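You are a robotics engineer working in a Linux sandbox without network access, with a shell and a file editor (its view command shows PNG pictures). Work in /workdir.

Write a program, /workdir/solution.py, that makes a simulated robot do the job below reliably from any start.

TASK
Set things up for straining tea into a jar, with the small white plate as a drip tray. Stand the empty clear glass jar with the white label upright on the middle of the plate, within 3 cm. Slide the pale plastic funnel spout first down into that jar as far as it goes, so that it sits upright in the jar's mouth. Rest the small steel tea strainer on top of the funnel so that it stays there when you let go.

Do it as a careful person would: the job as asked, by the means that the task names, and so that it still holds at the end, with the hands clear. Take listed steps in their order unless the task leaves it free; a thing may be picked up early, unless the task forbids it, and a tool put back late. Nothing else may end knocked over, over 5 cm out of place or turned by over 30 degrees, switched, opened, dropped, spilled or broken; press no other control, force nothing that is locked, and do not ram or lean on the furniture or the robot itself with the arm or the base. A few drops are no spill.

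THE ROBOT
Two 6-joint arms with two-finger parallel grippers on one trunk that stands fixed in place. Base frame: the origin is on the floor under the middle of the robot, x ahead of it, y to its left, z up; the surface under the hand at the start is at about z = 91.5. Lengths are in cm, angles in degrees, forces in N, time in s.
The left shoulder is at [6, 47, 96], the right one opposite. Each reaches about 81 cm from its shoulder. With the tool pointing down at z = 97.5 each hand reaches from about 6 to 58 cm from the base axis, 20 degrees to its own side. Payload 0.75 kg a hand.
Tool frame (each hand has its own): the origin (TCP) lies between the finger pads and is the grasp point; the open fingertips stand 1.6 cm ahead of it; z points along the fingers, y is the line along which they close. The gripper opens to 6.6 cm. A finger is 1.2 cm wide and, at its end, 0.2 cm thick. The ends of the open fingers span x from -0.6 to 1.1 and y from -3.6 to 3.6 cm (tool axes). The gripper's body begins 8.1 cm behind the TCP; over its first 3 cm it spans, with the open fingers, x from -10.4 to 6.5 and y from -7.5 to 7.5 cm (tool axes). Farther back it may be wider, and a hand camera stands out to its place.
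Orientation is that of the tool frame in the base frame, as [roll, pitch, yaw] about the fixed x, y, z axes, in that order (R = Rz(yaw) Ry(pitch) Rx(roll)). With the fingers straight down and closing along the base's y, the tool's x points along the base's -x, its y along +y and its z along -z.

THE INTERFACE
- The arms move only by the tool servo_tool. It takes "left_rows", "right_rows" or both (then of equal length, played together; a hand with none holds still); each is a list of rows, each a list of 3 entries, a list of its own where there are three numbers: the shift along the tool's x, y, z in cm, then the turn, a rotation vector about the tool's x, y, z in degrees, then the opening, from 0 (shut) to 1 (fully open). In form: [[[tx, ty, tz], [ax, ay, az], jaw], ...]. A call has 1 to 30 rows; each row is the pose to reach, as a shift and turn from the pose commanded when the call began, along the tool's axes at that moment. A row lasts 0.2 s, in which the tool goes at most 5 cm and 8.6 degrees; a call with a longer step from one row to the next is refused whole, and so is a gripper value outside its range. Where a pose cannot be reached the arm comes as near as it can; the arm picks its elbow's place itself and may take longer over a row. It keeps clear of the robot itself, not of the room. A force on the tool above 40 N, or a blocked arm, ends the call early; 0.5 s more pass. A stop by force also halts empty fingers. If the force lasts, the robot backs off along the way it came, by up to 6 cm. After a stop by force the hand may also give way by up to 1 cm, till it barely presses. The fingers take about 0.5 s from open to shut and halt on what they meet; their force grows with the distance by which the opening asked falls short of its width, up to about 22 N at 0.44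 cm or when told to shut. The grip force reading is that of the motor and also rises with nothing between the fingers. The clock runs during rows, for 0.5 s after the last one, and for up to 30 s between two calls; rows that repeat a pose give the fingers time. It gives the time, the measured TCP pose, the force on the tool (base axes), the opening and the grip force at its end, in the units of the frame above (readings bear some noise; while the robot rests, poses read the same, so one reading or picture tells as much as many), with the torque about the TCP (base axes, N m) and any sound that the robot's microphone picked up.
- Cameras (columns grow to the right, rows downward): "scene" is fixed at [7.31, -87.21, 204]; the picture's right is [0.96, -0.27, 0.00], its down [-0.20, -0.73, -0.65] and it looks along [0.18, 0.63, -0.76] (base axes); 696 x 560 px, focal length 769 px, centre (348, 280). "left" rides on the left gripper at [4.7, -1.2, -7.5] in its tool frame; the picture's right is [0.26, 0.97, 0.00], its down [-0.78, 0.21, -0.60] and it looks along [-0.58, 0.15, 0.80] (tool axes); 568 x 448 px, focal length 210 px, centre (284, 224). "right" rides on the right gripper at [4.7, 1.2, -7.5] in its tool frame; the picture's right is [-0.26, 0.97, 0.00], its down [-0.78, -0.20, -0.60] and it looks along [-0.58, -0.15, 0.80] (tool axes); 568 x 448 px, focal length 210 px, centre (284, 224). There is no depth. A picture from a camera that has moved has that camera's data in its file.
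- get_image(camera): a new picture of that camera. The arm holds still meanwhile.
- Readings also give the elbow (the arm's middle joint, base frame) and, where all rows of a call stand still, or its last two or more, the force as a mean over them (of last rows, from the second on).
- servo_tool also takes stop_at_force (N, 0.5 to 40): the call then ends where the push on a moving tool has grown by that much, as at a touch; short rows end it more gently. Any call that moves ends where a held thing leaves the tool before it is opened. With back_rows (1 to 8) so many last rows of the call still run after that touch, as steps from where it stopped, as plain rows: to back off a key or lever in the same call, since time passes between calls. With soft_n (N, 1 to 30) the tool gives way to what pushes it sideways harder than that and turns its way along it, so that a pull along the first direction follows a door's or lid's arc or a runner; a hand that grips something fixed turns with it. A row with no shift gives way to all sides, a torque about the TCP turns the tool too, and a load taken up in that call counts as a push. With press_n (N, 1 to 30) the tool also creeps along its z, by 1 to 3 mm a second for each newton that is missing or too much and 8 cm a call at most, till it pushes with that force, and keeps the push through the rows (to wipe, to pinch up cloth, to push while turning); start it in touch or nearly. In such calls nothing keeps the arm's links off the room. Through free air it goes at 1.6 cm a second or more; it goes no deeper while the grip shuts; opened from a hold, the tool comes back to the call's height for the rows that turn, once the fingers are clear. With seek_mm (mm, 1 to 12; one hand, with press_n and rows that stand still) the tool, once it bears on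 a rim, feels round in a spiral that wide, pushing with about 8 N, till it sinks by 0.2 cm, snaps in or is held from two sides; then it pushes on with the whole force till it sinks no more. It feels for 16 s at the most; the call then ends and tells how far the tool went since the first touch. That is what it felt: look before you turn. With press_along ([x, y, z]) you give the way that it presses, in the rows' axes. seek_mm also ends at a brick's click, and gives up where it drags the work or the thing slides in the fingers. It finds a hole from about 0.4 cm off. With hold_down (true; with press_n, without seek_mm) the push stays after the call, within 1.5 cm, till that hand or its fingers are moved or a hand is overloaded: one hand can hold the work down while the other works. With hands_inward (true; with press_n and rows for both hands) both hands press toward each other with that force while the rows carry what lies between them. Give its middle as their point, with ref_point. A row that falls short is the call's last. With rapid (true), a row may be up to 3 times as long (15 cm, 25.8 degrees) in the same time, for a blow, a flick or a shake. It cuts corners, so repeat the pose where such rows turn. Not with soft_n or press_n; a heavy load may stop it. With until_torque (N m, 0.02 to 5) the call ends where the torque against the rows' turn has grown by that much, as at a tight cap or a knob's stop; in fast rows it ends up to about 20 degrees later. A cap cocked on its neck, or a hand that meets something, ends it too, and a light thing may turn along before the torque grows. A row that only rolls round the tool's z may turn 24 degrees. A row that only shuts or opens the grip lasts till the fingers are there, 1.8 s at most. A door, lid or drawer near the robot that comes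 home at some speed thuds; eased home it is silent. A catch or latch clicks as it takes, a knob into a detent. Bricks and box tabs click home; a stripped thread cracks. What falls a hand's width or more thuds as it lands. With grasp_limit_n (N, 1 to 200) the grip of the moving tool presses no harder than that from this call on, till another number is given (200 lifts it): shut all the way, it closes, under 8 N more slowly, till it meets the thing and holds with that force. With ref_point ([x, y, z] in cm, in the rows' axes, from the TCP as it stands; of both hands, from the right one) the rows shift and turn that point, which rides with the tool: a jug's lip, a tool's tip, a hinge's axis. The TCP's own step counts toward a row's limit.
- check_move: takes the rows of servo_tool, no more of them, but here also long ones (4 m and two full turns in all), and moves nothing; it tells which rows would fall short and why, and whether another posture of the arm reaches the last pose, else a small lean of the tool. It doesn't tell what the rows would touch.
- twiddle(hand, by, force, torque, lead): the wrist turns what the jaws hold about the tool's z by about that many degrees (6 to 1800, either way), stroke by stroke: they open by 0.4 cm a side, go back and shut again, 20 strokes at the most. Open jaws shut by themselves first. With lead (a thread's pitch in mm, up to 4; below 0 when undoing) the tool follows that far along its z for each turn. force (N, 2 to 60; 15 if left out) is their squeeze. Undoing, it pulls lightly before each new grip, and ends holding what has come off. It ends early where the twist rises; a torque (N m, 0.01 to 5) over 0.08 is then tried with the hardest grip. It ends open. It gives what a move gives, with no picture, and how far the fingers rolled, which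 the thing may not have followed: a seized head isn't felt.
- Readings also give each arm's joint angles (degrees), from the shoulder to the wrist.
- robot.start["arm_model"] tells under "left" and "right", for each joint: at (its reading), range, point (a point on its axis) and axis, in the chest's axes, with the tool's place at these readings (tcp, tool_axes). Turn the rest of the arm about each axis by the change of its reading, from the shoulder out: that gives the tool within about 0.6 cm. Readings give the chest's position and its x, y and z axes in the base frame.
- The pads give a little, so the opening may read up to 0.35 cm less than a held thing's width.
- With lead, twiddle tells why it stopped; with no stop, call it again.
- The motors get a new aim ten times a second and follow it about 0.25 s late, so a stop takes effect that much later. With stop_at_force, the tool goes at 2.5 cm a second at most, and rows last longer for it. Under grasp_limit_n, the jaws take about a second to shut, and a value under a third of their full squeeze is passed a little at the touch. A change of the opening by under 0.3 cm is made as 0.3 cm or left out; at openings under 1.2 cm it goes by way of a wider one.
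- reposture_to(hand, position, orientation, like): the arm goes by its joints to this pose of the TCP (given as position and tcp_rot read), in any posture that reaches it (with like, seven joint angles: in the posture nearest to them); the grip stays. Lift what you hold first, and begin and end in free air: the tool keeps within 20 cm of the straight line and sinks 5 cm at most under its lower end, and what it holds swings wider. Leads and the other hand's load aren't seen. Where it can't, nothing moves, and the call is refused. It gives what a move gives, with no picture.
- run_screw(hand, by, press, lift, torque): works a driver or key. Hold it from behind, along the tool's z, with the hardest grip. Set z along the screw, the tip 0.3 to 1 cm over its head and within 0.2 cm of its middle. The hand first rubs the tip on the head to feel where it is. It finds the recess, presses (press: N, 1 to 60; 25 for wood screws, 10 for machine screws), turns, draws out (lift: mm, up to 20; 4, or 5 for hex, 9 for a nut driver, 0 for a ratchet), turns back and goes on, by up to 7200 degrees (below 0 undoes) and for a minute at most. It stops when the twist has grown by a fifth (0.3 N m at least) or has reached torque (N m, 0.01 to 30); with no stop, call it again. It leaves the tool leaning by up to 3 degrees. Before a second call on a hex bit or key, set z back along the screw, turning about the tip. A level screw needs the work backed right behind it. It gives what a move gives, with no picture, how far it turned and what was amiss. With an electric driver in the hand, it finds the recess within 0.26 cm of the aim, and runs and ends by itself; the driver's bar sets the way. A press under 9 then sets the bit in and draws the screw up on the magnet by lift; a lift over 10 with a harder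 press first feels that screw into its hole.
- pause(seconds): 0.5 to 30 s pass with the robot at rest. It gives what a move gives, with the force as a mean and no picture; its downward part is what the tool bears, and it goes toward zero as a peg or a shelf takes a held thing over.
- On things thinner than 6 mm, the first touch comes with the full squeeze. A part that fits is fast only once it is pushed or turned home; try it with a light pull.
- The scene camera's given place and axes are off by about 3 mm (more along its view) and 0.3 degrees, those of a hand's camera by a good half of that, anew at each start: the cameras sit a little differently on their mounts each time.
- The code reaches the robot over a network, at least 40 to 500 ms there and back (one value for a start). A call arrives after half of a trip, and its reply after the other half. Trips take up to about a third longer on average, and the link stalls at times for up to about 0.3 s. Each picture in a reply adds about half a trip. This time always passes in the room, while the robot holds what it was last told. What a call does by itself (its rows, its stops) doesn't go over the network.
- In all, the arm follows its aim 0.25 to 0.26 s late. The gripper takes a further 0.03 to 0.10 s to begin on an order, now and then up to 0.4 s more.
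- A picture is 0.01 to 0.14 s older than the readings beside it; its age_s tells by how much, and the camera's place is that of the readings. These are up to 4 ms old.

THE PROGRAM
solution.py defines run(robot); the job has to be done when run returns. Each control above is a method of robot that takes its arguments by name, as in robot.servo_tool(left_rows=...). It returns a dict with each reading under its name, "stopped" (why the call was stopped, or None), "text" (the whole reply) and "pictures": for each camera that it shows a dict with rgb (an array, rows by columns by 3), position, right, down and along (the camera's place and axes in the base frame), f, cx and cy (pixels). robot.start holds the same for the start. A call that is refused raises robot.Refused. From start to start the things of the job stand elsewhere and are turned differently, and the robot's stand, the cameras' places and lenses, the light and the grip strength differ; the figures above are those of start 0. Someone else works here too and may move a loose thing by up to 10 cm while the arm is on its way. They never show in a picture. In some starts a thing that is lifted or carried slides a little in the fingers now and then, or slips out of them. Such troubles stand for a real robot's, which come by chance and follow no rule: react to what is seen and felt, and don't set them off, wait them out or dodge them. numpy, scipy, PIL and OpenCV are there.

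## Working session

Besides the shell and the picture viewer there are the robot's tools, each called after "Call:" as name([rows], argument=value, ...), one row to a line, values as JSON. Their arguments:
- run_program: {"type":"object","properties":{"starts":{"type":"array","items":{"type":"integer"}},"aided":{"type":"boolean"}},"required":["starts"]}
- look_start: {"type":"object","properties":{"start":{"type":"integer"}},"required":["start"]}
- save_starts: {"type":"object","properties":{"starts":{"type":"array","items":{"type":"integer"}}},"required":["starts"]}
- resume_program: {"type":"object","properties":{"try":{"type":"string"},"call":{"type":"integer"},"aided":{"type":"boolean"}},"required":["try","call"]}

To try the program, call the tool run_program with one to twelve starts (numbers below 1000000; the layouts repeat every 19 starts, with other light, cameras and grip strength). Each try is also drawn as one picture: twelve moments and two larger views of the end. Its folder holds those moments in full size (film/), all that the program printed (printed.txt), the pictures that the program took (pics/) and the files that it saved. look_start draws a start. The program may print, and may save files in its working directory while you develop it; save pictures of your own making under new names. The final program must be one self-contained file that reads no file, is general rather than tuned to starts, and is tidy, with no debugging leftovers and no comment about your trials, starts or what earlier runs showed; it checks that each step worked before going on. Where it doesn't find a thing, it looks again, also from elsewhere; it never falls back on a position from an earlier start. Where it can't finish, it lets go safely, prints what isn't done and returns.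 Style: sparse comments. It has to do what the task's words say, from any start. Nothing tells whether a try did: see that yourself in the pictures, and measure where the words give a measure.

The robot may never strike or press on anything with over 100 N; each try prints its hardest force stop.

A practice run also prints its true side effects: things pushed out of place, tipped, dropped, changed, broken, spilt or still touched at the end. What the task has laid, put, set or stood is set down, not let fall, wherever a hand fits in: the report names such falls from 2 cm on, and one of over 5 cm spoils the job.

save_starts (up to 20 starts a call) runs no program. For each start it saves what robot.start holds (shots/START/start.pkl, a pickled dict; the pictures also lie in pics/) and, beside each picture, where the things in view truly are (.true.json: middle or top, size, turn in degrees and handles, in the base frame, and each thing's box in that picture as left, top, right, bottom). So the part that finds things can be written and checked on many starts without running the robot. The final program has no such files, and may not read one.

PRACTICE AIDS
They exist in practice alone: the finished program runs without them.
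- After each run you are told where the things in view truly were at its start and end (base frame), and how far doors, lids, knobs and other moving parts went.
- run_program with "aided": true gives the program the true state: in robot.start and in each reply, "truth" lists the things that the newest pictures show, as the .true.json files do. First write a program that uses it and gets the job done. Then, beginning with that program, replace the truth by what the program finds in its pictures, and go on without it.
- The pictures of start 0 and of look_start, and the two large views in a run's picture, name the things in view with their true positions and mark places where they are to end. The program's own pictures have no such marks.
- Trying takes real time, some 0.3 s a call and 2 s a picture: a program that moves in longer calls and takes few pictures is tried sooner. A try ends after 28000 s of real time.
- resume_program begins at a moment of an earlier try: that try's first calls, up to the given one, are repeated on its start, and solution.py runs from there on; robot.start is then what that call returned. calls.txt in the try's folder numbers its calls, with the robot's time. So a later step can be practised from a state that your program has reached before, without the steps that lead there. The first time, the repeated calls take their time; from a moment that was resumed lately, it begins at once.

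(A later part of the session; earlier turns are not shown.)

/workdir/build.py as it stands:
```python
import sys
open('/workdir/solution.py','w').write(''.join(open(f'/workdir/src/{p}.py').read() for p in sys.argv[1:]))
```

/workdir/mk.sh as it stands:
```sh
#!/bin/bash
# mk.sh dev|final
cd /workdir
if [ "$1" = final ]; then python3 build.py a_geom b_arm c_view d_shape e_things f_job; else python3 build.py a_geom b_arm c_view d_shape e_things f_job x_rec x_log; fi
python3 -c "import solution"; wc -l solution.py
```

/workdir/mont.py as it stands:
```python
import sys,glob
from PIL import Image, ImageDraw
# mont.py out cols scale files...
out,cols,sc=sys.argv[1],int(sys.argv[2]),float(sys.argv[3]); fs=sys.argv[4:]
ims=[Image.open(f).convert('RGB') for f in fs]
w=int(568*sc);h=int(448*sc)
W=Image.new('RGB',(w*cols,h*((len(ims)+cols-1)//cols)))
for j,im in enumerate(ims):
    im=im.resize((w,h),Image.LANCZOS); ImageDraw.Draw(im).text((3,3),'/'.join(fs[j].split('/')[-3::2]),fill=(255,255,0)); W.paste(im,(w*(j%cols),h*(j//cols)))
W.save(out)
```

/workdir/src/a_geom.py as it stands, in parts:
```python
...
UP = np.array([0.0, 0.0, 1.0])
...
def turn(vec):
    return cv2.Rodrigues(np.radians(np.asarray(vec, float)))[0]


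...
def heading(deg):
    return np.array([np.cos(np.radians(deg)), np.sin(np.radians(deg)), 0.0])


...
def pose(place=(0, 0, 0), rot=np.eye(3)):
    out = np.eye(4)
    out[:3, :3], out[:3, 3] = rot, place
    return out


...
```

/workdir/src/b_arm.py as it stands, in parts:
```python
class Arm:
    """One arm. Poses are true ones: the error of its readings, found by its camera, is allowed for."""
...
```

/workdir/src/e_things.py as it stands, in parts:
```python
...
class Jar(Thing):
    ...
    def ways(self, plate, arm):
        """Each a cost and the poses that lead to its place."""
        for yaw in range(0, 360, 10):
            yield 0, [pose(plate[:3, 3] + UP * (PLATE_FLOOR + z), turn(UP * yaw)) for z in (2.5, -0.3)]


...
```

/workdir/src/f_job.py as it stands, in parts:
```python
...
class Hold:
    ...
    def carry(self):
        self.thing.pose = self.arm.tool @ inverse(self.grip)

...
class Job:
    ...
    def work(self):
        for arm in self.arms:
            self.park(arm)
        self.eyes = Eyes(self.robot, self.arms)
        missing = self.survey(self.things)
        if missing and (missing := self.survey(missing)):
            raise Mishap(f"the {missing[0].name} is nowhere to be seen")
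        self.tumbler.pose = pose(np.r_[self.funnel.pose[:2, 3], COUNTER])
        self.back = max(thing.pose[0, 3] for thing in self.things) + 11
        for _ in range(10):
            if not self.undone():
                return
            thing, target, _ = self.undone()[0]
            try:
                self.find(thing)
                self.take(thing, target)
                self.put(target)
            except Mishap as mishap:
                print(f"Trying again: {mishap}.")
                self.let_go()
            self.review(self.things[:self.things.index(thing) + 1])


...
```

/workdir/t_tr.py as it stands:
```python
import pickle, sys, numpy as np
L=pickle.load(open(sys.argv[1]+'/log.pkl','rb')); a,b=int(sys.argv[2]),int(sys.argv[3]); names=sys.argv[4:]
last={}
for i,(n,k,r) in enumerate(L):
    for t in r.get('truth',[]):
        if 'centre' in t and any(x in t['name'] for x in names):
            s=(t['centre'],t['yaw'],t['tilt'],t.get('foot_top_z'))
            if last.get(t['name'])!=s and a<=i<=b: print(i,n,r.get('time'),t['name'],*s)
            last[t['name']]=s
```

```bash
cd /workdir; grep -n "PLAN\|MISHAP\|GRIP" runs/012_start10/log.txt | head -30; awk '/PLAN strainer/{f=1} f' runs/012_start10/log.txt | cut -c1-190 | head -64
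```

```text
24:PLAN jar left [-0.58 -3.4  11.1 ] z [ 0.61 -0.29 -0.74] 0s
43:GRIP 41 left 0 0.44 32.9
55:GRIP 53 left 0.42 2.74 0.1
67:PLAN funnel right [-4.55 -0.   -0.45] z [ 0.35  0.17 -0.92] 0s
78:GRIP 72 right 0 0.34 33.0
97:GRIP 87 right 0.5 3.32 0.2
109:PLAN strainer left [-7.   0.   0.5] z [ 0.08 -0.74 -0.67] 0s
113:!! MISHAP in confirm the strainer is not where it was
128:PLAN strainer left [-7.   0.   0.5] z [ 0.13 -0.73 -0.67] 0s
139:GRIP 120 left 0 1.68 33.5
150:!! MISHAP in put the funnel is out of reach
153:GRIP 131 left 0.7 4.52 0.0
172:!! MISHAP in best_grip the strainer is out of reach
187:!! MISHAP in best_grip the strainer is out of reach
202:!! MISHAP in best_grip the strainer is out of reach
217:!! MISHAP in best_grip the strainer is out of reach
232:!! MISHAP in best_grip the strainer is out of reach
247:!! MISHAP in best_grip the strainer is out of reach
PLAN strainer left [-7.   0.   0.5] z [ 0.08 -0.74 -0.67] 0s
go 97 left t225.7 n1 [33.13 25.17 99.2 ] err [ 0.16  0.06 -0.32] slack 4.6 F [13. -4.  0.] o 6.6  
  pic 98 left 61 [ 1.75 -1.59  0.89  0.62  0.67 -0.75]
  search True [0.29, 0.06, 0.05, 0.05, 0.04, -0.3] [0.2  0.09] strainer [38.94  6.32 94.35] yaw -79 up [-3. 14.] | d [ 0.65  0.94 -0.35] yaw -78.0 tilt 3 1s
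!! MISHAP in confirm the strainer is not where it was
go 100 left t231.3 n1 [ 31.39   6.57 120.77] err [-0.02 -0.11 -0.21] slack 6.1 F [ -7.  14. -12.] o 6.6  
go 101 right t237.1 n1 [ 28.77 -23.74 119.89] err [ 0.4  -0.16 -1.09] slack 12.6 F [-7. -5. -9.] o 6.6  
  pic 102 left 59 [-1.79 -1.87  0.37  0.29 -0.07  0.29]
  pic 103 right 107 [-0.52 -0.08 -1.06  0.73  0.07 -0.37]
  follow True 1.83 [0.41 0.65 0.77] plate [41.74 -9.63 90.88] yaw 0 up [-1.  1.] | d [ 0.72  0.39 -0.12] yaw -90.0 tilt 0
  follow True 0.82 [0.41 0.17 0.24] jar [41.07 -9.87 91.87] yaw -68 up [1. 2.] | d [0.72 0.42 0.27] yaw -153.0 tilt 0
  follow True 2.13 [0.67 0.82 0.64] funnel [ 41.22  -9.71 106.47] yaw 15 up [1. 2.] | d [0.74 0.39 0.07] yaw -73.0 tilt 2
  follow False 0.2 [ 0.04  0.17 -0.01] strainer [38.94  6.32 94.35] yaw -79 up [-3. 14.] | d [ 0.65  0.94 -0.35] yaw -78.0 tilt 3
go 105 right t248.7 n1 [ 18.34 -59.67 109.47] err [ 0.34  0.33 -0.53] slack 5.4 F [-4.  5. -8.] o 6.6  
go 106 left t251.7 n1 [ 38.27  10.79 111.98] err [ 0.05 -0.2   0.02] slack 2.9 F [-16.  14. -12.] o 6.6  
  pic 107 left 78 [-0.62 -2.28  0.88  0.56 -0.03 -0.2 ]
  search True [0.53, 0.47, 0.47, 0.47, 0.47, 0.05] [0.39 0.13] strainer [39.03  6.   94.59] yaw -78 up [-1. 13.] | d [0.64 0.64 0.02] yaw -78.0 tilt 3 2s
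  pic 109 left 77 [-0.69 -2.3   0.9   0.56 -0.02 -0.23]
  search True [0.51, 0.46, 0.46, 0.46, 0.1, 0.04] [0.38 0.13] strainer [39.    6.05 94.59] yaw -78 up [-1. 13.] | d [0.61 0.68 0.02] yaw -78.0 tilt 3 2s
PLAN strainer left [-7.   0.   0.5] z [ 0.13 -0.73 -0.67] 0s
go 111 left t260.5 n1 [36.54 19.31 99.23] err [ 0.09 -0.11 -0.3 ] slack 6.7 F [13. -6. -1.] o 6.6  
  pic 112 left 51 [ 1.48 -1.75  0.97  0.58  0.51 -0.56]
  search True [0.46, 0.41, 0.19, 0.19, 0.18, 0.09] [0.35 0.12] strainer [39.    6.21 94.38] yaw -78 up [-0. 12.] | d [ 0.58  0.85 -0.12] yaw -78.0 tilt 3 1s
  follow True 0.35 [0.35] strainer [39.06  6.22 94.37] yaw -77 up [-0. 12.] | d [ 0.6   0.86 -0.13] yaw -78.0 tilt 3
go 115 left t266.6 n1 [37.13 15.64 96.08] err [ 0.09 -0.11  0.09] slack 6.0 F [2. 1. 6.] o 4.61  
  pic 116 left 31 [ 1.47 -1.67  0.85  0.53  0.47 -0.63]
  search True [0.43, 0.37, 0.33, 0.32, 0.32, 0.32] [0.35 0.09] strainer [39.04  6.21 94.39] yaw -78 up [ 0. 12.] | d [ 0.61  0.85 -0.11] yaw -78.0 tilt 3 2s
  follow True 0.36 [0.36] strainer [39.21  6.24 94.38] yaw -77 up [ 0. 12.] | d [ 0.71  0.86 -0.12] yaw -78.0 tilt 3
go 118 left t271.8 n2 [37.83 12.91 93.63] err [ 0.19 -0.09  0.23] slack 5.0 F [-10.   8.   3.] o 4.61  
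go 119 left t273.1 n1 [37.57 12.86 93.3 ] err [-0.07 -0.14 -0.1 ] slack 5.0 F [-1. -2.  5.] o 4.61  
GRIP 120 left 0 1.68 33.5
go 121 left t277.0 n1 [37.56 12.95 96.74] err [ 0.02  0.05 -0.51] slack 5.9 F [ 7. -4. -6.] o 1.68  
  pic 122 left 50 [ 1.02 -1.82  0.8   0.53  0.41 -0.59]
  follow True 0.24 [0.24] strainer [39.18  5.99 98.48] yaw -77 up [-4. 15.] | d [0.82 0.76 0.02] yaw -77.0 tilt 0
go 123 right t284.1 n1 [ 28.76 -23.78 120.03] err [ 0.35 -0.21 -0.96] slack 12.6 F [-6. -5. -7.] o 6.6  
go 124 left t290.5 n3 [ 37.55  -3.81 112.27] err [-0.18 -0.13  0.13] slack -0.7 F [ 2. -1.  2.] o 1.67  
  pic 125 left 44 [-1.74 -1.71  0.67  0.32 -0.11  0.03]
  follow True 0.1 [0.1] strainer [ 41.11 -10.2  113.39] yaw -57 up [0. 5.] | d [ 3.87 -3.52  5.77] yaw 123.0 tilt 137
  pic 126 right 130 [-0.57 -0.03 -1.07  0.73  0.07 -0.37]
  follow True 1.7 [0.26 0.82 0.62] funnel [ 41.24  -9.67 106.42] yaw 15 up [1. 2.] | d [0.75 0.43 0.03] yaw -73.0 tilt 2
  follow False -0.22 [ 0.1  -0.05 -0.27] strainer [ 41.11 -10.2  113.39] yaw -57 up [0. 5.] | d [ 3.87 -3.52  5.87] yaw 123.0 tilt 137
!! MISHAP in put the funnel is out of reach
go 129 left t303.8 n3 [37.59 12.79 96.66] err [-0.07 -0.1  -0.24] slack 7.5 F [ 6. -6.  3.] o 1.68  
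go 130 left t306.4 n1 [37.66 12.85 93.1 ] err [ 0.   -0.04  0.2 ] slack 6.3 F [-1.  1. 12.] o 1.68  
GRIP 131 left 0.7 4.52 0.0
go 132 left t310.0 n1 [37.19 16.54 96.78] err [ 0.13  0.29 -0.6 ] slack 8.2 F [12. -9. -3.] o 4.57  
go 133 left t312.8 n1 [ 31.21   6.68 121.2 ] err [-0.24  0.01  0.22] slack 5.9 F [ -6.  14. -13.] o 6.58  
  pic 134 left 60 [-1.68 -1.91  0.44  0.31 -0.11  0.3 ]
  pic 135 right 132 [-0.55 -0.1  -1.08  0.74  0.08 -0.37]
  follow True 2.0 [0.57 0.65 0.77] plate [41.73 -9.64 90.88] yaw 0 up [-1.  1.] | d [ 0.71  0.38 -0.12] yaw -90.0 tilt 0
  follow True 0.88 [0.4  0.22 0.26] jar [41.09 -9.78 91.93] yaw -71 up [0. 1.] | d [0.7  0.43 0.33] yaw -153.0 tilt 0
  follow True 2.12 [0.68 0.83 0.62] funnel [ 41.2   -9.72 106.47] yaw 15 up [1. 2.] | d [0.74 0.39 0.07] yaw -73.0 tilt 2
  follow False -0.08 [-0.05 -0.03 -0.  ] strainer [38.86  6.02 94.72] yaw -77 up [ 1. 13.] | d [ 1.67 -6.76  2.31] yaw 101.0 tilt 166
go 137 right t326.1 n1 [ 18.45 -59.66 109.4 ] err [ 0.45  0.34 -0.6 ] slack 5.4 F [-5.  6. -8.] o 6.6  
go 138 left t329.1 n1 [ 38.12  10.55 112.43] err [-0.   -0.16  0.1 ] slack 2.7 F [-16.  15. -13.] o 6.58  
  pic 139 left 100 [-0.74 -2.19  0.84  0.61  0.   -0.18]
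  search False [0.34, 0.31, 0.27, 0.27, 0.02, -0.07] [0.22 0.12] strainer [38.86  6.02 94.72] yaw -77 up [ 1. 13.] | d [ 1.67 -6.76  2.31] yaw 101.0 tilt 166 2s
go 141 left t336.1 n1 [ 34.49   7.93 112.44] err [ 0.04 -0.1   0.11] slack 3.0 F [ -9.  15. -12.] o 6.58  
  pic 142 left 150 [-1.3  -2.25  0.34  0.3  -0.2  -0.1 ]
  search True [0.55, 0.54, 0.53, 0.5, 0.43, 0.12] [0.19 0.31 0.05] strainer [35.34 21.64 93.96] yaw 106 up [  4. -14.] | d [ 0.52 -0.29  1.36] yaw 101.0 tilt 166 2s
go 144 left t343.3 n1 [ 34.69  23.36 111.89] err [-0.05 -0.02 -0.26] slack 5.8 F [ 13. -11.   6.] o 6.58  
  pic 145 left 124 [-0.29 -2.66  0.49  0.71  0.31 -0.22]
  search True [0.53, 0.47, 0.02, -0.08, -0.11, -0.15] [0.42 0.11] strainer [35.77 22.78 93.  ] yaw 103 up [  4. -10.] | d [0.72 0.72 0.72] yaw 101.0 tilt 166 2s
!! MISHAP in best_grip the strainer is out of reach
```

```bash
cd /workdir && python3 t_tr.py runs/012_start10 118 135 strainer; cat > t_pic.py <<'E'
import sys, dev, pickle, glob, os, subprocess
run=sys.argv[1]; L=pickle.load(open(run+'/log.pkl','rb'))
fs=[f for f in sorted(glob.glob(run+'/pics/*.png')) if not os.path.basename(f).startswith('000')]
idx=[i for i,(n,k,r) in enumerate(L) if n!='start' and r['pictures']]
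m=dict(zip(idx,fs))
subprocess.run(['python3','mont.py','pics/m.png',sys.argv[2],sys.argv[3]]+[m[int(a)] for a in sys.argv[4:]])
E
python3 t_pic.py runs/012_start10 3 0.8 122 125 126 127 139 145
```

```text
120 servo_tool 274.9 tea strainer [37.2, 9.9, 93.4] -77.0 1 [90.9, 95.8]
121 servo_tool 277.0 tea strainer [37.3, 9.9, 97.0] -76.0 0 [94.6, 99.4]
122 get_image None tea strainer [37.3, 9.8, 97.1] -77.0 0 [94.7, 99.5]
123 servo_tool 284.1 tea strainer [37.3, 9.8, 97.3] -77.0 0 [94.9, 99.7]
124 servo_tool 290.5 tea strainer [34.6, -2.7, 108.1] 121.0 137 [99.7, 116.5]
125 get_image None tea strainer [34.6, -2.6, 107.2] 123.0 137 [98.9, 115.5]
126 get_image None tea strainer [34.6, -2.6, 107.1] 123.0 137 [98.9, 115.4]
128 servo_tool 302.5 tea strainer [35.9, 16.9, 94.2] 100.0 172 [90.7, 97.7]
129 servo_tool 303.8 tea strainer [36.0, 17.1, 94.0] 101.0 173 [90.7, 97.4]
130 servo_tool 306.4 tea strainer [36.1, 17.4, 91.7] 100.0 168 [87.4, 96.1]
131 servo_tool 307.9 tea strainer [36.1, 17.4, 91.3] 101.0 166 [86.8, 95.7]
```

View /workdir/pics/m.png

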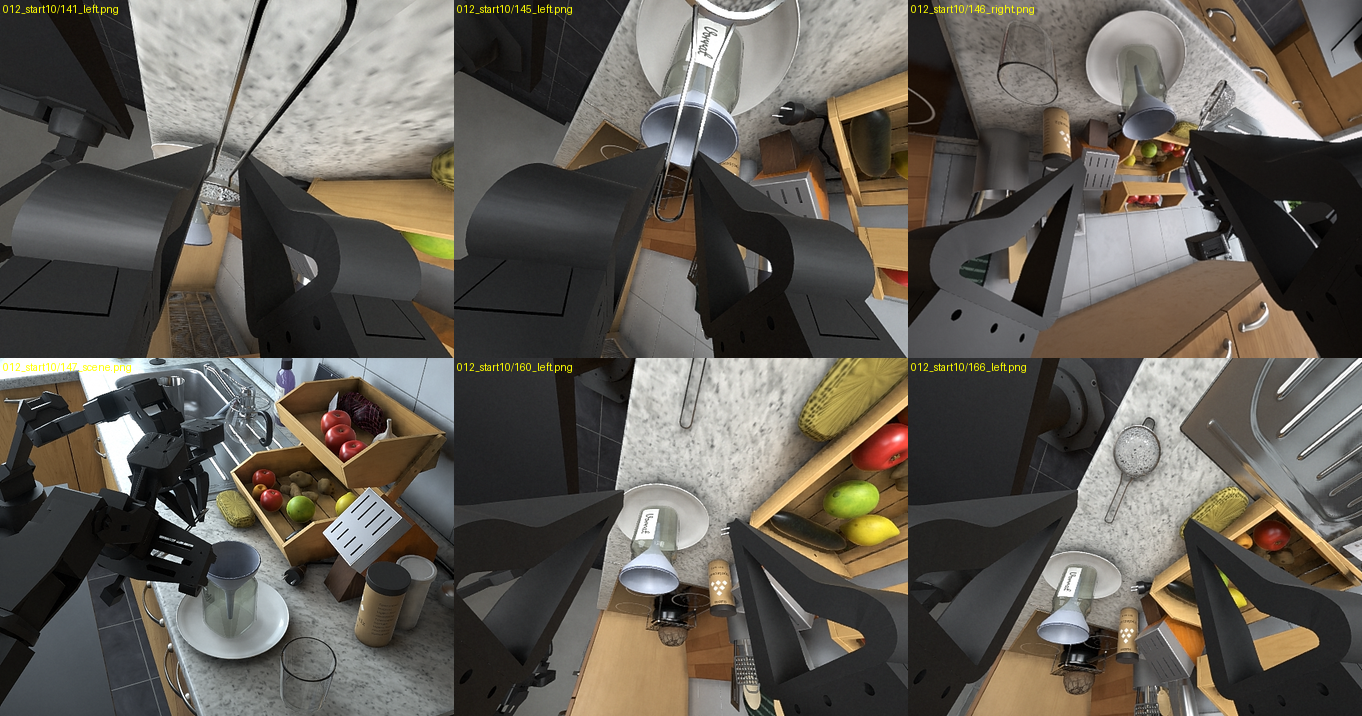

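```bash
cd /workdir && python3 - <<'E'
p='src/e_things.py'; s=open(p).read()
s=s.replace('''        for yaw in range(0, 360, 10):
            yield 0, [pose(funnel[:3, 3] + UP * z + forward * heading(yaw), turn(UP * yaw) @ turn([0, 2, 0]))
                      for forward, z in ((0.3, 5.2), (0.7, 1.5), (0.85, 0.1))]''','''        for yaw, slant in product(range(0, 360, 10), (0, 10, 20)):
            stages = ((0.3, 5.2, 2 - slant), (0.7, 1.5, 2 - slant / 4), (0.85, 0.1, 2))
            yield 0.02 * slant, [pose(funnel[:3, 3] + UP * z + forward * heading(yaw), turn(UP * yaw) @ turn([0, pitch, 0]))
                                 for forward, z, pitch in stages]''')
open(p,'w').write(s)
p='src/f_job.py'; s=open(p).read()
s=s.replace("for _ in range(10):\n            if not self.undone","for _ in range(6):\n            if not self.undone")
open(p,'w').write(s)
E
./mk.sh dev
```

```text
1041 solution.py
```

Call:
run_program(starts=[3,4,5,6,7,8,9,12,13,14], aided=true)

```text
start 3: the program crashed; ended at 91 s after 39 calls; force stops 0; side effects: none; picture: runs/013_start3/film.png
truly, at the start (base frame, cm): glass jar middle [47.9, 24.2, 96.7], turned -84.0 degrees; side plate middle [41.0, 5.0, 92.0], turned -90.0 degrees; funnel middle [46.0, -13.0, 99.0], turned -90.0 degrees; tea strainer middle [36.8, 26.1, 93.4], turned 92.0 degrees; front right ring knob middle [31.4, -47.4, 81.2], turned to 0.0 degrees (shut 0.0, open 180.0); front left ring knob middle [31.4, -40.2, 81.2], turned to 0.0 degrees (shut 0.0, open 180.0); rear left ring knob middle [31.4, -54.6, 81.2], turned to 0.0 degrees (shut 0.0, open 180.0); blender plug middle [56.2, 10.7, 92.7], turned -58.0 degrees; rear right ring knob middle [31.4, -61.8, 81.2], turned to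 0.0 degrees (shut 0.0, open 180.0); scouring sponge middle [53.0, 36.0, 92.4]; tomato middle [60.4, 32.4, 95.4], turned 110.0 degrees; oven heat knob middle [31.4, -69.0, 81.2], turned to 0.0 degrees (shut 0.0, open 220.0); tomato middle [70.7, 19.0, 112.0], turned 61.0 degrees; tomato middle [71.0, 25.2, 112.2], turned 9.0 degrees; apricot middle [59.3, 36.6, 94.9], turned -90.0 degrees; lime middle [64.6, 26.2, 96.0], turned -89.0 degrees
truly, at the end (base frame, cm): glass jar middle [47.9, 24.2, 96.7], turned -84.0 degrees; side plate middle [41.0, 5.0, 92.0], turned -90.0 degrees; funnel middle [46.0, -13.0, 99.0], turned -90.0 degrees; glass jar top [47.9, 24.2, 91.4], turned -84.0 degrees; tea strainer middle [36.8, 26.1, 93.4], turned 92.0 degrees; scouring sponge middle [53.0, 36.0, 92.4]; tomato middle [60.4, 32.4, 95.4], turned 110.0 degrees; apricot middle [59.3, 36.6, 94.9], turned -90.0 degrees; lime middle [64.6, 26.2, 96.0], turned -89.0 degrees; blender plug middle [56.2, 10.7, 92.7], turned -58.0 degrees; tomato middle [62.0, 40.8, 95.5], turned 160.0 degrees; tomato middle [71.0, 25.2, 112.2], turned 9.0 degrees; courgette middle [68.1, 18.2, 95.0], turned -90.0 degrees; ginger root middle [68.0, 34.1, 94.5], turned -105.0 degrees; tomato middle [70.7, 19.0, 112.0], turned 61.0 degrees; vegetable stand middle [70.8, 29.7, 104.0], turned -90.0 degrees
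truly, parts that move: front right ring knob turns from 0 (shut) to 180 (open) degrees: 0 at the start, 0 to 0 on the way, 0 at the end; front left ring knob turns from 0 (shut) to 180 (open) degrees: 0 at the start, 0 to 0 on the way, 0 at the end; rear left ring knob turns from 0 (shut) to 180 (open) degrees: 0 at the start, 0 to 0 on the way, 0 at the end; rear right ring knob turns from 0 (shut) to 180 (open) degrees: 0 at the start, 0 to 0 on the way, 0 at the end; oven heat knob turns from 0 (shut) to 220 (open) degrees: 0 at the start, 0 to 0 on the way, 0 at the end; oven lamp knob turns from 0 (shut) to 60 (open) degrees: 0 at the start, 0 to 0 on the way, 0 at the end; blender button slides from 0 (shut) to 2 (open) mm: -0 at the start, -0 to -0 on the way, -0 at the end; utensil drawer slides from 0 (shut) to 370 (open) mm: 0 at the start, 0 to 0 on the way, 0 at the end
Trying again: the fingers met the jar too soon.
Stopping: row 1 steps farther than a row can; nothing moved.
tilts [0, 0, 0, 0]
Traceback (most recent call last):
  File "solution.py", line 1036, in run
    try: _run(robot)
         ~~~~^^^^^^^
  File "solution.py", line 951, in run
    job.let_go()
    ~~~~~~~~~~^^
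  File "solution.py", line 896, in let_go
    self.release(arm)
    ~~~~~~~~~~~~^^^^^
  File "solution.py", line 880, in release
    arm.grip(self.hold.thing.jaw if self.hold else max(arm.jaw, 0.5))
    ~~~~~~~~^^^^^^^^^^^^^^^^^^^^^^^^^^^^^^^^^^^^^^^^^^^^^^^^^^^^^^^^^
  File "solution.py", line 1008, in g
    try: r = f(self, *a, **k)
             ~^^^^^^^^^^^^^^^
  File "solution.py", line 219, in grip
    return self.play([self.tool] * 3, **options)
           ~~~~~~~~~^^^^^^^^^^^^^^^^^^^^^^^^^^^^
  File "solution.py", line 197, in play
    self.take(self.robot.servo_tool(**{self.side + "_rows": rows}, **options))
              ~~~~~~~~~~~~~~~~~~~~~^^^^^^^^^^^^^^^^^^^^^^^^^^^^^^^^^^^^^^^^^^
  File "solution.py", line 966, in g
    r = f(**k); self.log.append((n, k, r)); return r
Refused: row 1 steps farther than a row can; nothing moved

start 4: the simulator could not run this start; take another

start 5: the program ran to its end; ended at 268 s after 117 calls; force stops 0; side effects: none; picture: runs/013_start5/film.png
truly, at the start (base frame, cm): glass jar middle [47.8, 24.0, 96.7], turned 102.0 degrees; side plate middle [38.9, 4.6, 92.0], turned 6.0 degrees; funnel middle [46.0, -13.0, 99.0], turned -90.0 degrees; glass jar top [47.8, 24.0, 91.4], turned 102.0 degrees; tea strainer middle [36.1, 31.7, 93.4], turned -103.0 degrees; front right ring knob middle [31.4, -47.4, 81.2], turned to 0.0 degrees (shut 0.0, open 180.0); front left ring knob middle [31.4, -40.2, 81.2], turned to 0.0 degrees (shut 0.0, open 180.0); rear left ring knob middle [31.4, -54.6, 81.2], turned to 0.0 degrees (shut 0.0, open 180.0); rear right ring knob middle [31.4, -61.8, 81.2], turned to 0.0 degrees (shut 0.0, open 180.0); scouring sponge middle [53.0, 36.0, 92.4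]; blender plug middle [56.2, 10.7, 92.7], turned -58.0 degrees; oven heat knob middle [31.4, -69.0, 81.2], turned to 0.0 degrees (shut 0.0, open 220.0); tomato middle [60.4, 32.4, 95.4], turned 110.0 degrees; apricot middle [59.3, 36.6, 94.9], turned -90.0 degrees; cooling rack middle [67.8, -59.7, 95.7], turned -90.0 degrees; lime middle [64.6, 26.2, 96.0], turned -89.0 degrees
truly, at the end (base frame, cm): glass jar middle [38.9, 4.5, 97.3], turned 103.0 degrees; side plate middle [38.9, 4.6, 92.0], turned 6.0 degrees; funnel middle [39.0, 4.4, 99.6], turned -85.0 degrees; glass jar top [38.9, 4.5, 92.0], turned 103.0 degrees; tea strainer middle [38.1, 8.4, 106.4], turned -79.0 degrees; rear left ring knob middle [31.4, -54.6, 81.2], turned to 0.0 degrees (shut 0.0, open 180.0); rear right ring knob middle [31.4, -61.8, 81.2], turned to 0.0 degrees (shut 0.0, open 180.0); front right ring knob middle [31.4, -47.4, 81.2], turned to 0.0 degrees (shut 0.0, open 180.0); oven heat knob middle [31.4, -69.0, 81.2], turned to 0.0 degrees (shut 0.0, open 220.0); front left ring knob middle [31.4, -40.2, 81.2], turned to 0.0 degrees (shut 0.0, open 180.0); oven lamp knob middle [31.4, -76.2, 81.2], turned to 0.0 degrees (shut 0.0, open 60.0)
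truly, parts that move: front right ring knob turns from 0 (shut) to 180 (open) degrees: 0 at the start, 0 to 0 on the way, 0 at the end; front left ring knob turns from 0 (shut) to 180 (open) degrees: 0 at the start, 0 to 0 on the way, 0 at the end; rear left ring knob turns from 0 (shut) to 180 (open) degrees: 0 at the start, 0 to 0 on the way, 0 at the end; rear right ring knob turns from 0 (shut) to 180 (open) degrees: 0 at the start, 0 to 0 on the way, 0 at the end; oven heat knob turns from 0 (shut) to 220 (open) degrees: 0 at the start, 0 to 0 on the way, 0 at the end; oven lamp knob turns from 0 (shut) to 60 (open) degrees: 0 at the start, 0 to 0 on the way, 0 at the end; blender button slides from 0 (shut) to 2 (open) mm: -0 at the start, -0 to -0 on the way, -0 at the end; utensil drawer slides from 0 (shut) to 370 (open) mm: 0 at the start, 0 to 0 on the way, 0 at the end
tilts [0, 0, 2, 13]

start 6: the program ran to its end; ended at 302 s after 119 calls; force stops 0; side effects: none; picture: runs/013_start6/film.png
truly, at the start (base frame, cm): glass jar middle [45.3, 7.4, 96.7], turned 174.0 degrees; side plate middle [41.0, -10.0, 92.0], turned -90.0 degrees; funnel middle [46.0, -28.0, 99.0], turned -90.0 degrees; glass jar top [45.3, 7.4, 91.4], turned 174.0 degrees; tea strainer middle [33.5, 17.6, 93.4], turned -93.0 degrees; tumbler middle [46.0, -28.0, 95.6], turned -90.0 degrees; salt lid middle [62.8, -21.2, 104.8], turned -142.0 degrees; teapot lid middle [57.8, 61.6, 92.5], turned -80.0 degrees; blender plug middle [56.2, -4.3, 92.7], turned -58.0 degrees; salt canister middle [62.8, -21.2, 98.1], turned -142.0 degrees; scouring sponge middle [53.0, 21.0, 92.4]
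truly, at the end (base frame, cm): glass jar middle [41.0, -10.1, 97.3], turned 114.0 degrees; side plate middle [41.0, -10.0, 92.0], turned -90.0 degrees; funnel middle [41.1, -10.2, 99.6], turned -72.0 degrees; glass jar top [41.0, -10.1, 92.0], turned 114.0 degrees; tea strainer middle [39.7, -6.1, 106.5], turned -71.0 degrees; front left ring knob middle [31.4, -55.2, 81.2], turned to 0.0 degrees (shut 0.0, open 180.0); front right ring knob middle [31.4, -62.4, 81.2], turned to 0.0 degrees (shut 0.0, open 180.0); rear left ring knob middle [31.4, -69.6, 81.2], turned to 0.0 degrees (shut 0.0, open 180.0); rear right ring knob middle [31.4, -76.8, 81.2], turned to 0.0 degrees (shut 0.0, open 180.0); oven heat knob middle [31.4, -84.0, 81.2], turned to 0.0 degrees (shut 0.0, open 220.0); tumbler middle [46.0, -28.0, 95.6], turned -90.0 degrees; teapot lid middle [57.8, 61.6, 92.5], turned -80.0 degrees
truly, parts that move: front right ring knob turns from 0 (shut) to 180 (open) degrees: 0 at the start, 0 to 0 on the way, 0 at the end; front left ring knob turns from 0 (shut) to 180 (open) degrees: 0 at the start, 0 to 0 on the way, 0 at the end; rear left ring knob turns from 0 (shut) to 180 (open) degrees: 0 at the start, 0 to 0 on the way, 0 at the end; rear right ring knob turns from 0 (shut) to 180 (open) degrees: 0 at the start, 0 to 0 on the way, 0 at the end; oven heat knob turns from 0 (shut) to 220 (open) degrees: 0 at the start, 0 to 0 on the way, 0 at the end; oven lamp knob turns from 0 (shut) to 60 (open) degrees: 0 at the start, 0 to 0 on the way, 0 at the end; utensil drawer slides from 0 (shut) to 370 (open) mm: 0 at the start, 0 to 0 on the way, 0 at the end; blender button slides from 0 (shut) to 2 (open) mm: -0 at the start, -0 to -0 on the way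, -0 at the end
tilts [0, 0, 1, 13]

start 7: the simulator could not run this start; take another

start 8: the program ran to its end; ended at 326 s after 111 calls; force stops 0; side effects: none; picture: runs/013_start8/film.png
truly, at the start (base frame, cm): glass jar middle [41.9, 18.2, 96.7], turned 145.0 degrees; side plate middle [33.7, -0.6, 92.0], turned -173.0 degrees; funnel middle [41.0, -18.0, 99.0], turned -90.0 degrees; glass jar top [41.9, 18.2, 91.4], turned 145.0 degrees; tea strainer middle [28.9, 25.6, 93.4], turned -84.0 degrees; blender plug middle [51.2, 5.7, 92.7], turned -58.0 degrees; tumbler middle [41.0, -18.0, 95.6], turned -90.0 degrees; scouring sponge middle [48.0, 31.0, 92.4]; tomato middle [65.7, 14.0, 112.0], turned 61.0 degrees; tomato middle [55.4, 27.4, 95.4], turned 110.0 degrees; tomato middle [66.0, 20.2, 112.2], turned 9.0 degrees; cooling rack middle [62.8, -64.7, 95.7], turned -90.0 degrees; lime middle [59.6, 21.2, 96.0], turned -89.0 degrees; salt lid middle [57.8, -11.2, 104.8], turned -142.0 degrees; rye loaf middle [65.0, -64.6, 103.0]; apricot middle [54.3, 31.6, 94.9], turned -90.0 degrees
truly, at the end (base frame, cm): glass jar middle [33.4, -0.8, 97.3], turned 150.0 degrees; side plate middle [33.7, -0.6, 92.0], turned -173.0 degrees; funnel middle [33.4, -0.6, 99.6], turned -92.0 degrees; glass jar top [33.4, -0.8, 92.0], turned 150.0 degrees; tea strainer middle [32.8, 3.1, 106.6], turned -81.0 degrees; rear left ring knob middle [26.4, -59.6, 81.2], turned to 0.0 degrees (shut 0.0, open 180.0); rear right ring knob middle [26.4, -66.8, 81.2], turned to 0.0 degrees (shut 0.0, open 180.0); front right ring knob middle [26.4, -52.4, 81.2], turned to 0.0 degrees (shut 0.0, open 180.0); oven heat knob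 middle [26.4, -74.0, 81.2], turned to 0.0 degrees (shut 0.0, open 220.0); front left ring knob middle [26.4, -45.2, 81.2], turned to 0.0 degrees (shut 0.0, open 180.0); oven lamp knob middle [26.4, -81.2, 81.2], turned to 0.0 degrees (shut 0.0, open 60.0); teapot lid middle [52.8, 71.6, 92.5], turned -80.0 degrees
truly, parts that move: blender button slides from 0 (shut) to 2 (open) mm: -0 at the start, -0 to -0 on the way, -0 at the end; utensil drawer slides from 0 (shut) to 370 (open) mm: 0 at the start, 0 to 0 on the way, 0 at the end; front left ring knob turns from 0 (shut) to 180 (open) degrees: 0 at the start, 0 to 0 on the way, 0 at the end; rear left ring knob turns from 0 (shut) to 180 (open) degrees: 0 at the start, 0 to 0 on the way, 0 at the end; front right ring knob turns from 0 (shut) to 180 (open) degrees: 0 at the start, 0 to 0 on the way, 0 at the end; cutlery drawer slides from 0 (shut) to 370 (open) mm: 0 at the start, 0 to 0 on the way, 0 at the end; rear right ring knob turns from 0 (shut) to 180 (open) degrees: 0 at the start, 0 to 0 on the way, 0 at the end; oven heat knob turns from 0 (shut) to 220 (open) degrees: 0 at the start, 0 to 0 on the way, 0 at the end
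tilts [0, 0, 2, 15]

start 9: the program ran to its end; ended at 323 s after 136 calls; force stops 0; side effects: none; picture: runs/013_start9/film.png
truly, at the start (base frame, cm): glass jar middle [47.2, 17.6, 96.7], turned 179.0 degrees; side plate middle [41.0, 0.0, 92.0], turned -90.0 degrees; funnel middle [46.0, -18.0, 99.0], turned -90.0 degrees; glass jar top [47.2, 17.6, 91.4], turned 179.0 degrees; tea strainer middle [35.2, 25.5, 93.4], turned -96.0 degrees; front left ring knob middle [31.4, -45.2, 81.2], turned to 0.0 degrees (shut 0.0, open 180.0); front right ring knob middle [31.4, -52.4, 81.2], turned to 0.0 degrees (shut 0.0, open 180.0); rear left ring knob middle [31.4, -59.6, 81.2], turned to 0.0 degrees (shut 0.0, open 180.0); tumbler middle [46.0, -18.0, 95.6], turned -90.0 degrees; rear right ring knob middle [31.4, -66.8, 81.2], turned to 0.0 degrees (shut 0.0, open 180.0); blender plug middle [56.2, 5.7, 92.7], turned -58.0 degrees; scouring sponge middle [53.0, 31.0, 92.4]; tomato middle [60.4, 27.4, 95.4], turned 110.0 degrees; oven heat knob middle [31.4, -74.0, 81.2], turned to 0.0 degrees (shut 0.0, open 220.0); cooling rack middle [67.8, -64.7, 95.7], turned -90.0 degrees; apricot middle [59.3, 31.6, 94.9], turned -90.0 degrees
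truly, at the end (base frame, cm): glass jar middle [41.2, -0.1, 97.3], turned 173.0 degrees; side plate middle [41.0, 0.0, 92.0], turned -90.0 degrees; funnel middle [41.2, 0.0, 99.6], turned -84.0 degrees; glass jar top [41.2, -0.1, 92.0], turned 173.0 degrees; tea strainer middle [41.1, 4.0, 106.5], turned -90.0 degrees; rear left ring knob middle [31.4, -59.6, 81.2], turned to 0.0 degrees (shut 0.0, open 180.0); front right ring knob middle [31.4, -52.4, 81.2], turned to 0.0 degrees (shut 0.0, open 180.0); rear right ring knob middle [31.4, -66.8, 81.2], turned to 0.0 degrees (shut 0.0, open 180.0); front left ring knob middle [31.4, -45.2, 81.2], turned to 0.0 degrees (shut 0.0, open 180.0); oven heat knob middle [31.4, -74.0, 81.2], turned to 0.0 degrees (shut 0.0, open 220.0); oven lamp knob middle [31.4, -81.2, 81.2], turned to 0.0 degrees (shut 0.0, open 60.0)
truly, parts that move: front left ring knob turns from 0 (shut) to 180 (open) degrees: 0 at the start, 0 to 0 on the way, 0 at the end; front right ring knob turns from 0 (shut) to 180 (open) degrees: 0 at the start, 0 to 0 on the way, 0 at the end; rear left ring knob turns from 0 (shut) to 180 (open) degrees: 0 at the start, 0 to 0 on the way, 0 at the end; rear right ring knob turns from 0 (shut) to 180 (open) degrees: 0 at the start, 0 to 0 on the way, 0 at the end; oven heat knob turns from 0 (shut) to 220 (open) degrees: 0 at the start, 0 to 0 on the way, 0 at the end; oven lamp knob turns from 0 (shut) to 60 (open) degrees: 0 at the start, 0 to 0 on the way, 0 at the end; blender button slides from 0 (shut) to 2 (open) mm: -0 at the start, -0 to -0 on the way, -0 at the end; utensil drawer slides from 0 (shut) to 370 (open) mm: 0 at the start, 0 to 0 on the way, 0 at the end
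Trying again: the jar is not where it was.
tilts [0, 0, 1, 14]

start 12: the simulator could not run this start; take another

start 13: the program ran to its end; ended at 316 s after 117 calls; force stops 0; side effects: none; picture: runs/013_start13/film.png
truly, at the start (base frame, cm): glass jar middle [47.1, 19.5, 96.7], turned -91.0 degrees; side plate middle [41.0, 0.0, 92.0], turned -90.0 degrees; funnel middle [46.0, -18.0, 99.0], turned -90.0 degrees; glass jar top [47.1, 19.5, 91.4], turned -91.0 degrees; tea strainer middle [36.0, 26.9, 93.4], turned 76.0 degrees; front left ring knob middle [31.4, -45.2, 81.2], turned to 0.0 degrees (shut 0.0, open 180.0); front right ring knob middle [31.4, -52.4, 81.2], turned to 0.0 degrees (shut 0.0, open 180.0); rear left ring knob middle [31.4, -59.6, 81.2], turned to 0.0 degrees (shut 0.0, open 180.0); tumbler middle [46.0, -18.0, 95.6], turned -90.0 degrees; rear right ring knob middle [31.4, -66.8, 81.2], turned to 0.0 degrees (shut 0.0, open 180.0); blender plug middle [56.2, 5.7, 92.7], turned -58.0 degrees; scouring sponge middle [53.0, 31.0, 92.4]; oven heat knob middle [31.4, -74.0, 81.2], turned to 0.0 degrees (shut 0.0, open 220.0); tomato middle [60.4, 27.4, 95.4], turned 110.0 degrees; cooling rack middle [67.8, -64.7, 95.7], turned -90.0 degrees
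truly, at the end (base frame, cm): glass jar middle [40.8, -0.2, 97.3], turned -120.0 degrees; side plate middle [41.0, 0.0, 92.0], turned -90.0 degrees; funnel middle [40.7, 0.1, 99.6], turned -97.0 degrees; glass jar top [40.8, -0.2, 92.0], turned -120.0 degrees; tea strainer middle [38.9, 3.3, 106.7], turned -59.0 degrees; rear left ring knob middle [31.4, -59.6, 81.2], turned to 0.0 degrees (shut 0.0, open 180.0); rear right ring knob middle [31.4, -66.8, 81.2], turned to 0.0 degrees (shut 0.0, open 180.0); front right ring knob middle [31.4, -52.4, 81.2], turned to 0.0 degrees (shut 0.0, open 180.0); oven heat knob middle [31.4, -74.0, 81.2], turned to 0.0 degrees (shut 0.0, open 220.0); front left ring knob middle [31.4, -45.2, 81.2], turned to 0.0 degrees (shut 0.0, open 180.0); oven lamp knob middle [31.4, -81.2, 81.2], turned to 0.0 degrees (shut 0.0, open 60.0); teapot lid middle [57.8, 71.6, 92.5], turned -80.0 degrees
truly, parts that move: front left ring knob turns from 0 (shut) to 180 (open) degrees: 0 at the start, 0 to 0 on the way, 0 at the end; front right ring knob turns from 0 (shut) to 180 (open) degrees: 0 at the start, 0 to 0 on the way, 0 at the end; rear left ring knob turns from 0 (shut) to 180 (open) degrees: 0 at the start, 0 to 0 on the way, 0 at the end; rear right ring knob turns from 0 (shut) to 180 (open) degrees: 0 at the start, 0 to 0 on the way, 0 at the end; oven heat knob turns from 0 (shut) to 220 (open) degrees: 0 at the start, 0 to 0 on the way, 0 at the end; oven lamp knob turns from 0 (shut) to 60 (open) degrees: 0 at the start, 0 to 0 on the way, 0 at the end; blender button slides from 0 (shut) to 2 (open) mm: -0 at the start, -0 to -0 on the way, -0 at the end; utensil drawer slides from 0 (shut) to 370 (open) mm: 0 at the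 start, 0 to 0 on the way, 0 at the end
tilts [0, 0, 2, 16]

start 14: the program ran to its end; ended at 291 s after 119 calls; force stops 0; side effects: none; picture: runs/013_start14/film.png
truly, at the start (base frame, cm): glass jar middle [42.2, 13.0, 96.7], turned 22.0 degrees; side plate middle [34.3, -5.8, 92.0], turned 2.0 degrees; funnel middle [41.0, -23.0, 99.0], turned -90.0 degrees; glass jar top [42.2, 13.0, 91.4], turned 22.0 degrees; tea strainer middle [31.0, 17.0, 93.4], turned -90.0 degrees; tumbler middle [41.0, -23.0, 95.6], turned -90.0 degrees; salt lid middle [57.8, -16.2, 104.8], turned -142.0 degrees; scouring sponge middle [48.0, 26.0, 92.4]; blender plug middle [51.2, 0.7, 92.7], turned -58.0 degrees; salt canister middle [57.8, -16.2, 98.1], turned -142.0 degrees; teapot lid middle [52.8, 66.6, 92.5], turned -80.0 degrees; tomato middle [55.4, 22.4, 95.4], turned 110.0 degrees; glass teapot middle [65.5, 57.8, 96.9], turned -84.0 degrees; icing sugar tub middle [64.5, -14.7, 97.4], turned -120.0 degrees; cutlery drawer middle [46.1, 40.2, 77.5], slid to 0.0 (shut 0.0, open 37.0)
truly, at the end (base frame, cm): glass jar middle [34.4, -6.1, 97.3], turned 28.0 degrees; side plate middle [34.3, -5.8, 92.0], turned 2.0 degrees; funnel middle [34.7, -6.0, 99.6], turned -72.0 degrees; glass jar top [34.4, -6.1, 92.0], turned 28.0 degrees; tea strainer middle [33.0, -2.2, 106.5], turned -71.0 degrees; front right ring knob middle [26.4, -57.4, 81.2], turned to 0.0 degrees (shut 0.0, open 180.0); rear left ring knob middle [26.4, -64.6, 81.2], turned to 0.0 degrees (shut 0.0, open 180.0); front left ring knob middle [26.4, -50.2, 81.2], turned to 0.0 degrees (shut 0.0, open 180.0); rear right ring knob middle [26.4, -71.8, 81.2], turned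 to 0.0 degrees (shut 0.0, open 180.0); oven heat knob middle [26.4, -79.0, 81.2], turned to 0.0 degrees (shut 0.0, open 220.0); oven lamp knob middle [26.4, -86.2, 81.2], turned to 0.0 degrees (shut 0.0, open 60.0)
truly, parts that move: cutlery drawer slides from 0 (shut) to 370 (open) mm: 0 at the start, 0 to 0 on the way, 0 at the end; front right ring knob turns from 0 (shut) to 180 (open) degrees: 0 at the start, 0 to 0 on the way, 0 at the end; rear left ring knob turns from 0 (shut) to 180 (open) degrees: 0 at the start, 0 to 0 on the way, 0 at the end; front left ring knob turns from 0 (shut) to 180 (open) degrees: 0 at the start, 0 to 0 on the way, 0 at the end; rear right ring knob turns from 0 (shut) to 180 (open) degrees: 0 at the start, 0 to 0 on the way, 0 at the end; oven heat knob turns from 0 (shut) to 220 (open) degrees: 0 at the start, 0 to 0 on the way, 0 at the end; oven lamp knob turns from 0 (shut) to 60 (open) degrees: 0 at the start, 0 to 0 on the way, 0 at the end; blender button slides from 0 (shut) to 2 (open) mm: -0 at the start, -0 to -0 on the way, -0 at the end
tilts [0, 0, 4, 14]
```

```bash
cd /workdir; ls runs | tail -12; tail -n +21 runs/013_start3/log.txt | cut -c1-200; python3 t_tr.py runs/013_start3 0 45 jar; ls runs/013_start4 runs/013_start7 2>&1 | head; free -m; df -h /workdir | tail -1
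```

```text
012_start11
012_start2
013_start12
013_start13
013_start14
013_start3
013_start4
013_start5
013_start6
013_start7
013_start8
013_start9
go 19 left t58.6 n1 [ 46.22  27.37 114.78] err [ 0.34  0.36 -0.41] slack 2.0 F [-23.   9. -18.] o 6.6  
  pic 20 left 62 [ 2.6  -2.37 -2.8  -0.27 -0.32 -0.43]
  search True [0.69, 0.68, 0.67, 0.02, -0.01, -0.2] [0.5 0.2] jar [47.53 24.23 91.05] yaw 95 up [0. 0.] | d [-0.37  0.03  0.05] yaw -84.0 tilt 0 2s
PLAN jar left [ 0.16  3.4  11.1 ] z [-0.24 -0.19 -0.95] 0s
go 22 left t64.1 n1 [ 46.19  25.91 110.13] err [ 0.32 -0.11 -0.63] slack 1.7 F [-22.   6. -12.] o 6.6  
  pic 23 left 68 [ 2.22 -2.48 -2.72 -0.43 -0.41 -0.71]
  search True [0.7, 0.7, 0.67, 0.02, -0.06, -0.23] [0.49 0.21] jar [47.51 24.2  91.11] yaw 2 up [0. 0.] | d [-0.39 -0.    0.11] yaw -84.0 tilt 0 2s
  follow True 0.49 [0.49] jar [47.51 24.21 91.15] yaw 3 up [0. 0.] | d [-0.39  0.01  0.15] yaw -84.0 tilt 0
go 26 left t70.2 n1 [ 46.73  25.93 107.88] err [-1.47 -0.75  2.02] slack -2.9 F [-28.  11. -15.] o 2.81  
  pic 27 left 31 [ 1.92 -2.35 -2.48 -0.57 -0.45 -0.63]
  search True [0.73, 0.73, 0.71, 0.1, -0.1, -0.21] [0.55 0.18] jar [47.54 24.21 91.11] yaw 7 up [0. 0.] | d [-0.34  0.03  0.11] yaw -84.0 tilt 0 1s
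  follow True 0.56 [0.56] jar [47.53 24.23 91.17] yaw 7 up [0. 0.] | d [-0.35  0.05  0.17] yaw -84.0 tilt 0
go 30 left t79.9 n1 [ 46.62  26.2  107.06] err [-1.48 -0.59  1.19] slack -3.0 F [10. -4.  7.] o 2.81  
  pic 31 left 28 [ 1.89 -2.   -2.93 -0.51 -0.34 -0.56]
  search True [0.68, 0.67, 0.66, 0.1, -0.09, -0.16] [0.51 0.17] jar [47.59 24.27 91.25] yaw 8 up [0. 0.] | d [-0.31  0.07  0.25] yaw -84.0 tilt 0 1s
  follow True 0.51 [0.51] jar [47.59 24.29 91.29] yaw 8 up [0. 0.] | d [-0.31  0.09  0.29] yaw -84.0 tilt 0
go 34 left t86.0 n1 [ 46.61  26.57 106.55] err [-1.47 -0.24  0.54] slack -3.0 F [11. -5.  8.] o 2.81  
  pic 35 left 27 [ 2.09 -1.72 -2.87 -0.44 -0.37 -0.5 ]
  search True [0.74, 0.74, 0.68, 0.02, 0.0, -0.03] [0.54 0.2 ] jar [47.63 24.25 91.08] yaw 6 up [0. 0.] | d [-0.27  0.05  0.08] yaw -84.0 tilt 0 1s
  follow True 0.54 [0.54] jar [47.63 24.27 91.12] yaw 6 up [0. 0.] | d [-0.27  0.07  0.12] yaw -84.0 tilt 0
go 37 left t90.5 n2 [ 46.61  26.61 106.36] err [-0.79 -1.05  4.14] slack 1.9 F [0. 1. 3.] o 2.81  
!! MISHAP in take the fingers met the jar too soon
END side plate [41.0, 5.0, 92.0] 0
END glass jar [47.9, 24.2, 96.7] 0
END funnel [46.0, -13.0, 99.0] 0
END tea strainer [36.8, 26.1, 93.4] 0
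0 start 0.0 glass jar [47.9, 24.2, 96.7] -84.0 0 [91.0, 102.4]
runs/013_start4:
log.txt
pics
printed.txt
solution.py

runs/013_start7:
log.txt
pics
printed.txt
               total        used        free      shared  buff/cache   available
Mem:            3984         293        3749          13         130        3690
Swap:              0           0           0
/dev/vda        252G  2.3G   79G   3% /
```

```bash
cd /workdir && for s in 4 7 12; do echo == $s; ls -la --time-style=full-iso runs/013_start$s | awk '{print $5,$7,$9}' | tr '\n' ';'; echo; cat runs/013_start$s/printed.txt | tail -3; wc -l runs/013_start$s/log.txt; tail -3 runs/013_start$s/log.txt | cut -c1-200; done; for s in 3 5 6 8 9 13 14; do echo $s $(stat -c %y runs/013_start$s/pics/000_scene.png | cut -c12-19) $(stat -c %y runs/013_start$s/log.txt | cut -c12-19); done; dmesg 2>/dev/null | tail -5
```

```text
== 4
  ;4096 20:55:11.370708365 .;4096 20:55:45.702706823 ..;4096 20:56:12.538705618 .link;1882 20:56:53.657742592 log.txt;4096 20:56:12.532304926 pics;0 20:55:07.194708552 printed.txt;50517 20:55:06.650379255 solution.py;
19 runs/013_start4/log.txt
  search True [4.8, 2.14, 0.1, 0.05, 0.03] [0.7  0.71 0.81 0.38 0.52 0.84 0.84] plate [32.97  4.59 90.9 ] yaw 0 up [0. 0.] | d [ 0.07 -0.31 -0.1 ] yaw -178.0 tilt 0 3s
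  search True [1.58, 1.53, 0.17, -0.01, -0.24] [0.36 0.57 0.19 0.   0.16 0.07 0.24] jar [41.79 23.42 91.13] yaw 2 up [0. 0.] | d [ 0.09 -0.38  0.13] yaw 91.0 tilt 0 5s
  search True [2.94, 0.14, 0.14, -0.02, -0.26] [0.18 0.16 0.64 0.24 0.44 0.62 0.65] funnel [ 40.98 -13.27 105.86] yaw 0 up [0. 0.] | d [-0.02 -0.27  0.06] yaw -90.0 tilt 0 5s
== 7
  ;4096 20:55:09.702708439 .;4096 20:55:45.702706823 ..;4096 20:56:13.230705587 .link;1868 20:56:56.380061332 log.txt;4096 20:56:13.229103642 pics;0 20:55:05.390462534 printed.txt;50517 20:55:04.837631871 solution.py;
19 runs/013_start7/log.txt
  search True [4.81, 0.02, -0.03, -0.07, -0.08] [0.78 0.81 1.   0.43 0.36 0.77 0.65] plate [40.87  4.81 90.91] yaw 0 up [0. 0.] | d [-0.13 -0.19 -0.09] yaw -90.0 tilt 0 3s
  search True [1.64, 0.09, 0.09, 0.08, -0.0] [0.17 0.4  0.38 0.05 0.   0.27 0.37] jar [46.62 22.45 91.14] yaw 43 up [0. 0.] | d [-0.18 -0.25  0.14] yaw 43.0 tilt 0 5s
  search True [3.33, 0.01, 0.01, 0.0, -0.03] [0.12 0.   0.98 0.2  0.66 0.63 0.73] funnel [ 45.87 -13.14 105.74] yaw 0 up [0. 0.] | d [-0.13 -0.14 -0.06] yaw -90.0 tilt 0 5s
== 12
  ;4096 20:55:10.646894067 .;4096 20:55:45.702706823 ..;4096 20:56:11.298705673 .link;1884 20:56:52.993130298 log.txt;4096 20:56:11.292368042 pics;0 20:55:05.878708611 printed.txt;50517 20:55:05.330198546 solution.py;
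19 runs/013_start12/log.txt
  search True [3.6, 0.57, 0.03, -0.09, -0.17] [ 0.27  0.6   0.91  0.52 -0.21  0.54  0.97] plate [36.09 -0.66 90.94] yaw 0 up [0. 0.] | d [ 0.09 -0.66 -0.06] yaw -90.0 tilt 0 3s
  search True [1.41, 0.07, 0.04, -0.09, -0.12] [0.26 0.46 0.23 0.   0.05 0.04 0.38] jar [40.59 19.06 91.05] yaw -4 up [0. 0.] | d [ 0.19 -0.64  0.05] yaw 175.0 tilt 0 5s
  search True [1.99, 1.99, 0.04, 0.03, 0.02] [ 0.    0.03  0.3   0.46 -0.23  0.41  1.02] funnel [ 41.08 -18.7  106.03] yaw 0 up [0. 0.] | d [ 0.08 -0.7   0.23] yaw -90.0 tilt 0 4s
3 00:00:00 21:07:08
5 00:00:00 21:15:18
6 00:00:00 21:16:27
8 00:00:00 21:16:47
9 00:00:00 21:20:26
13 00:00:00 21:15:46
14 00:00:00 21:15:14
```

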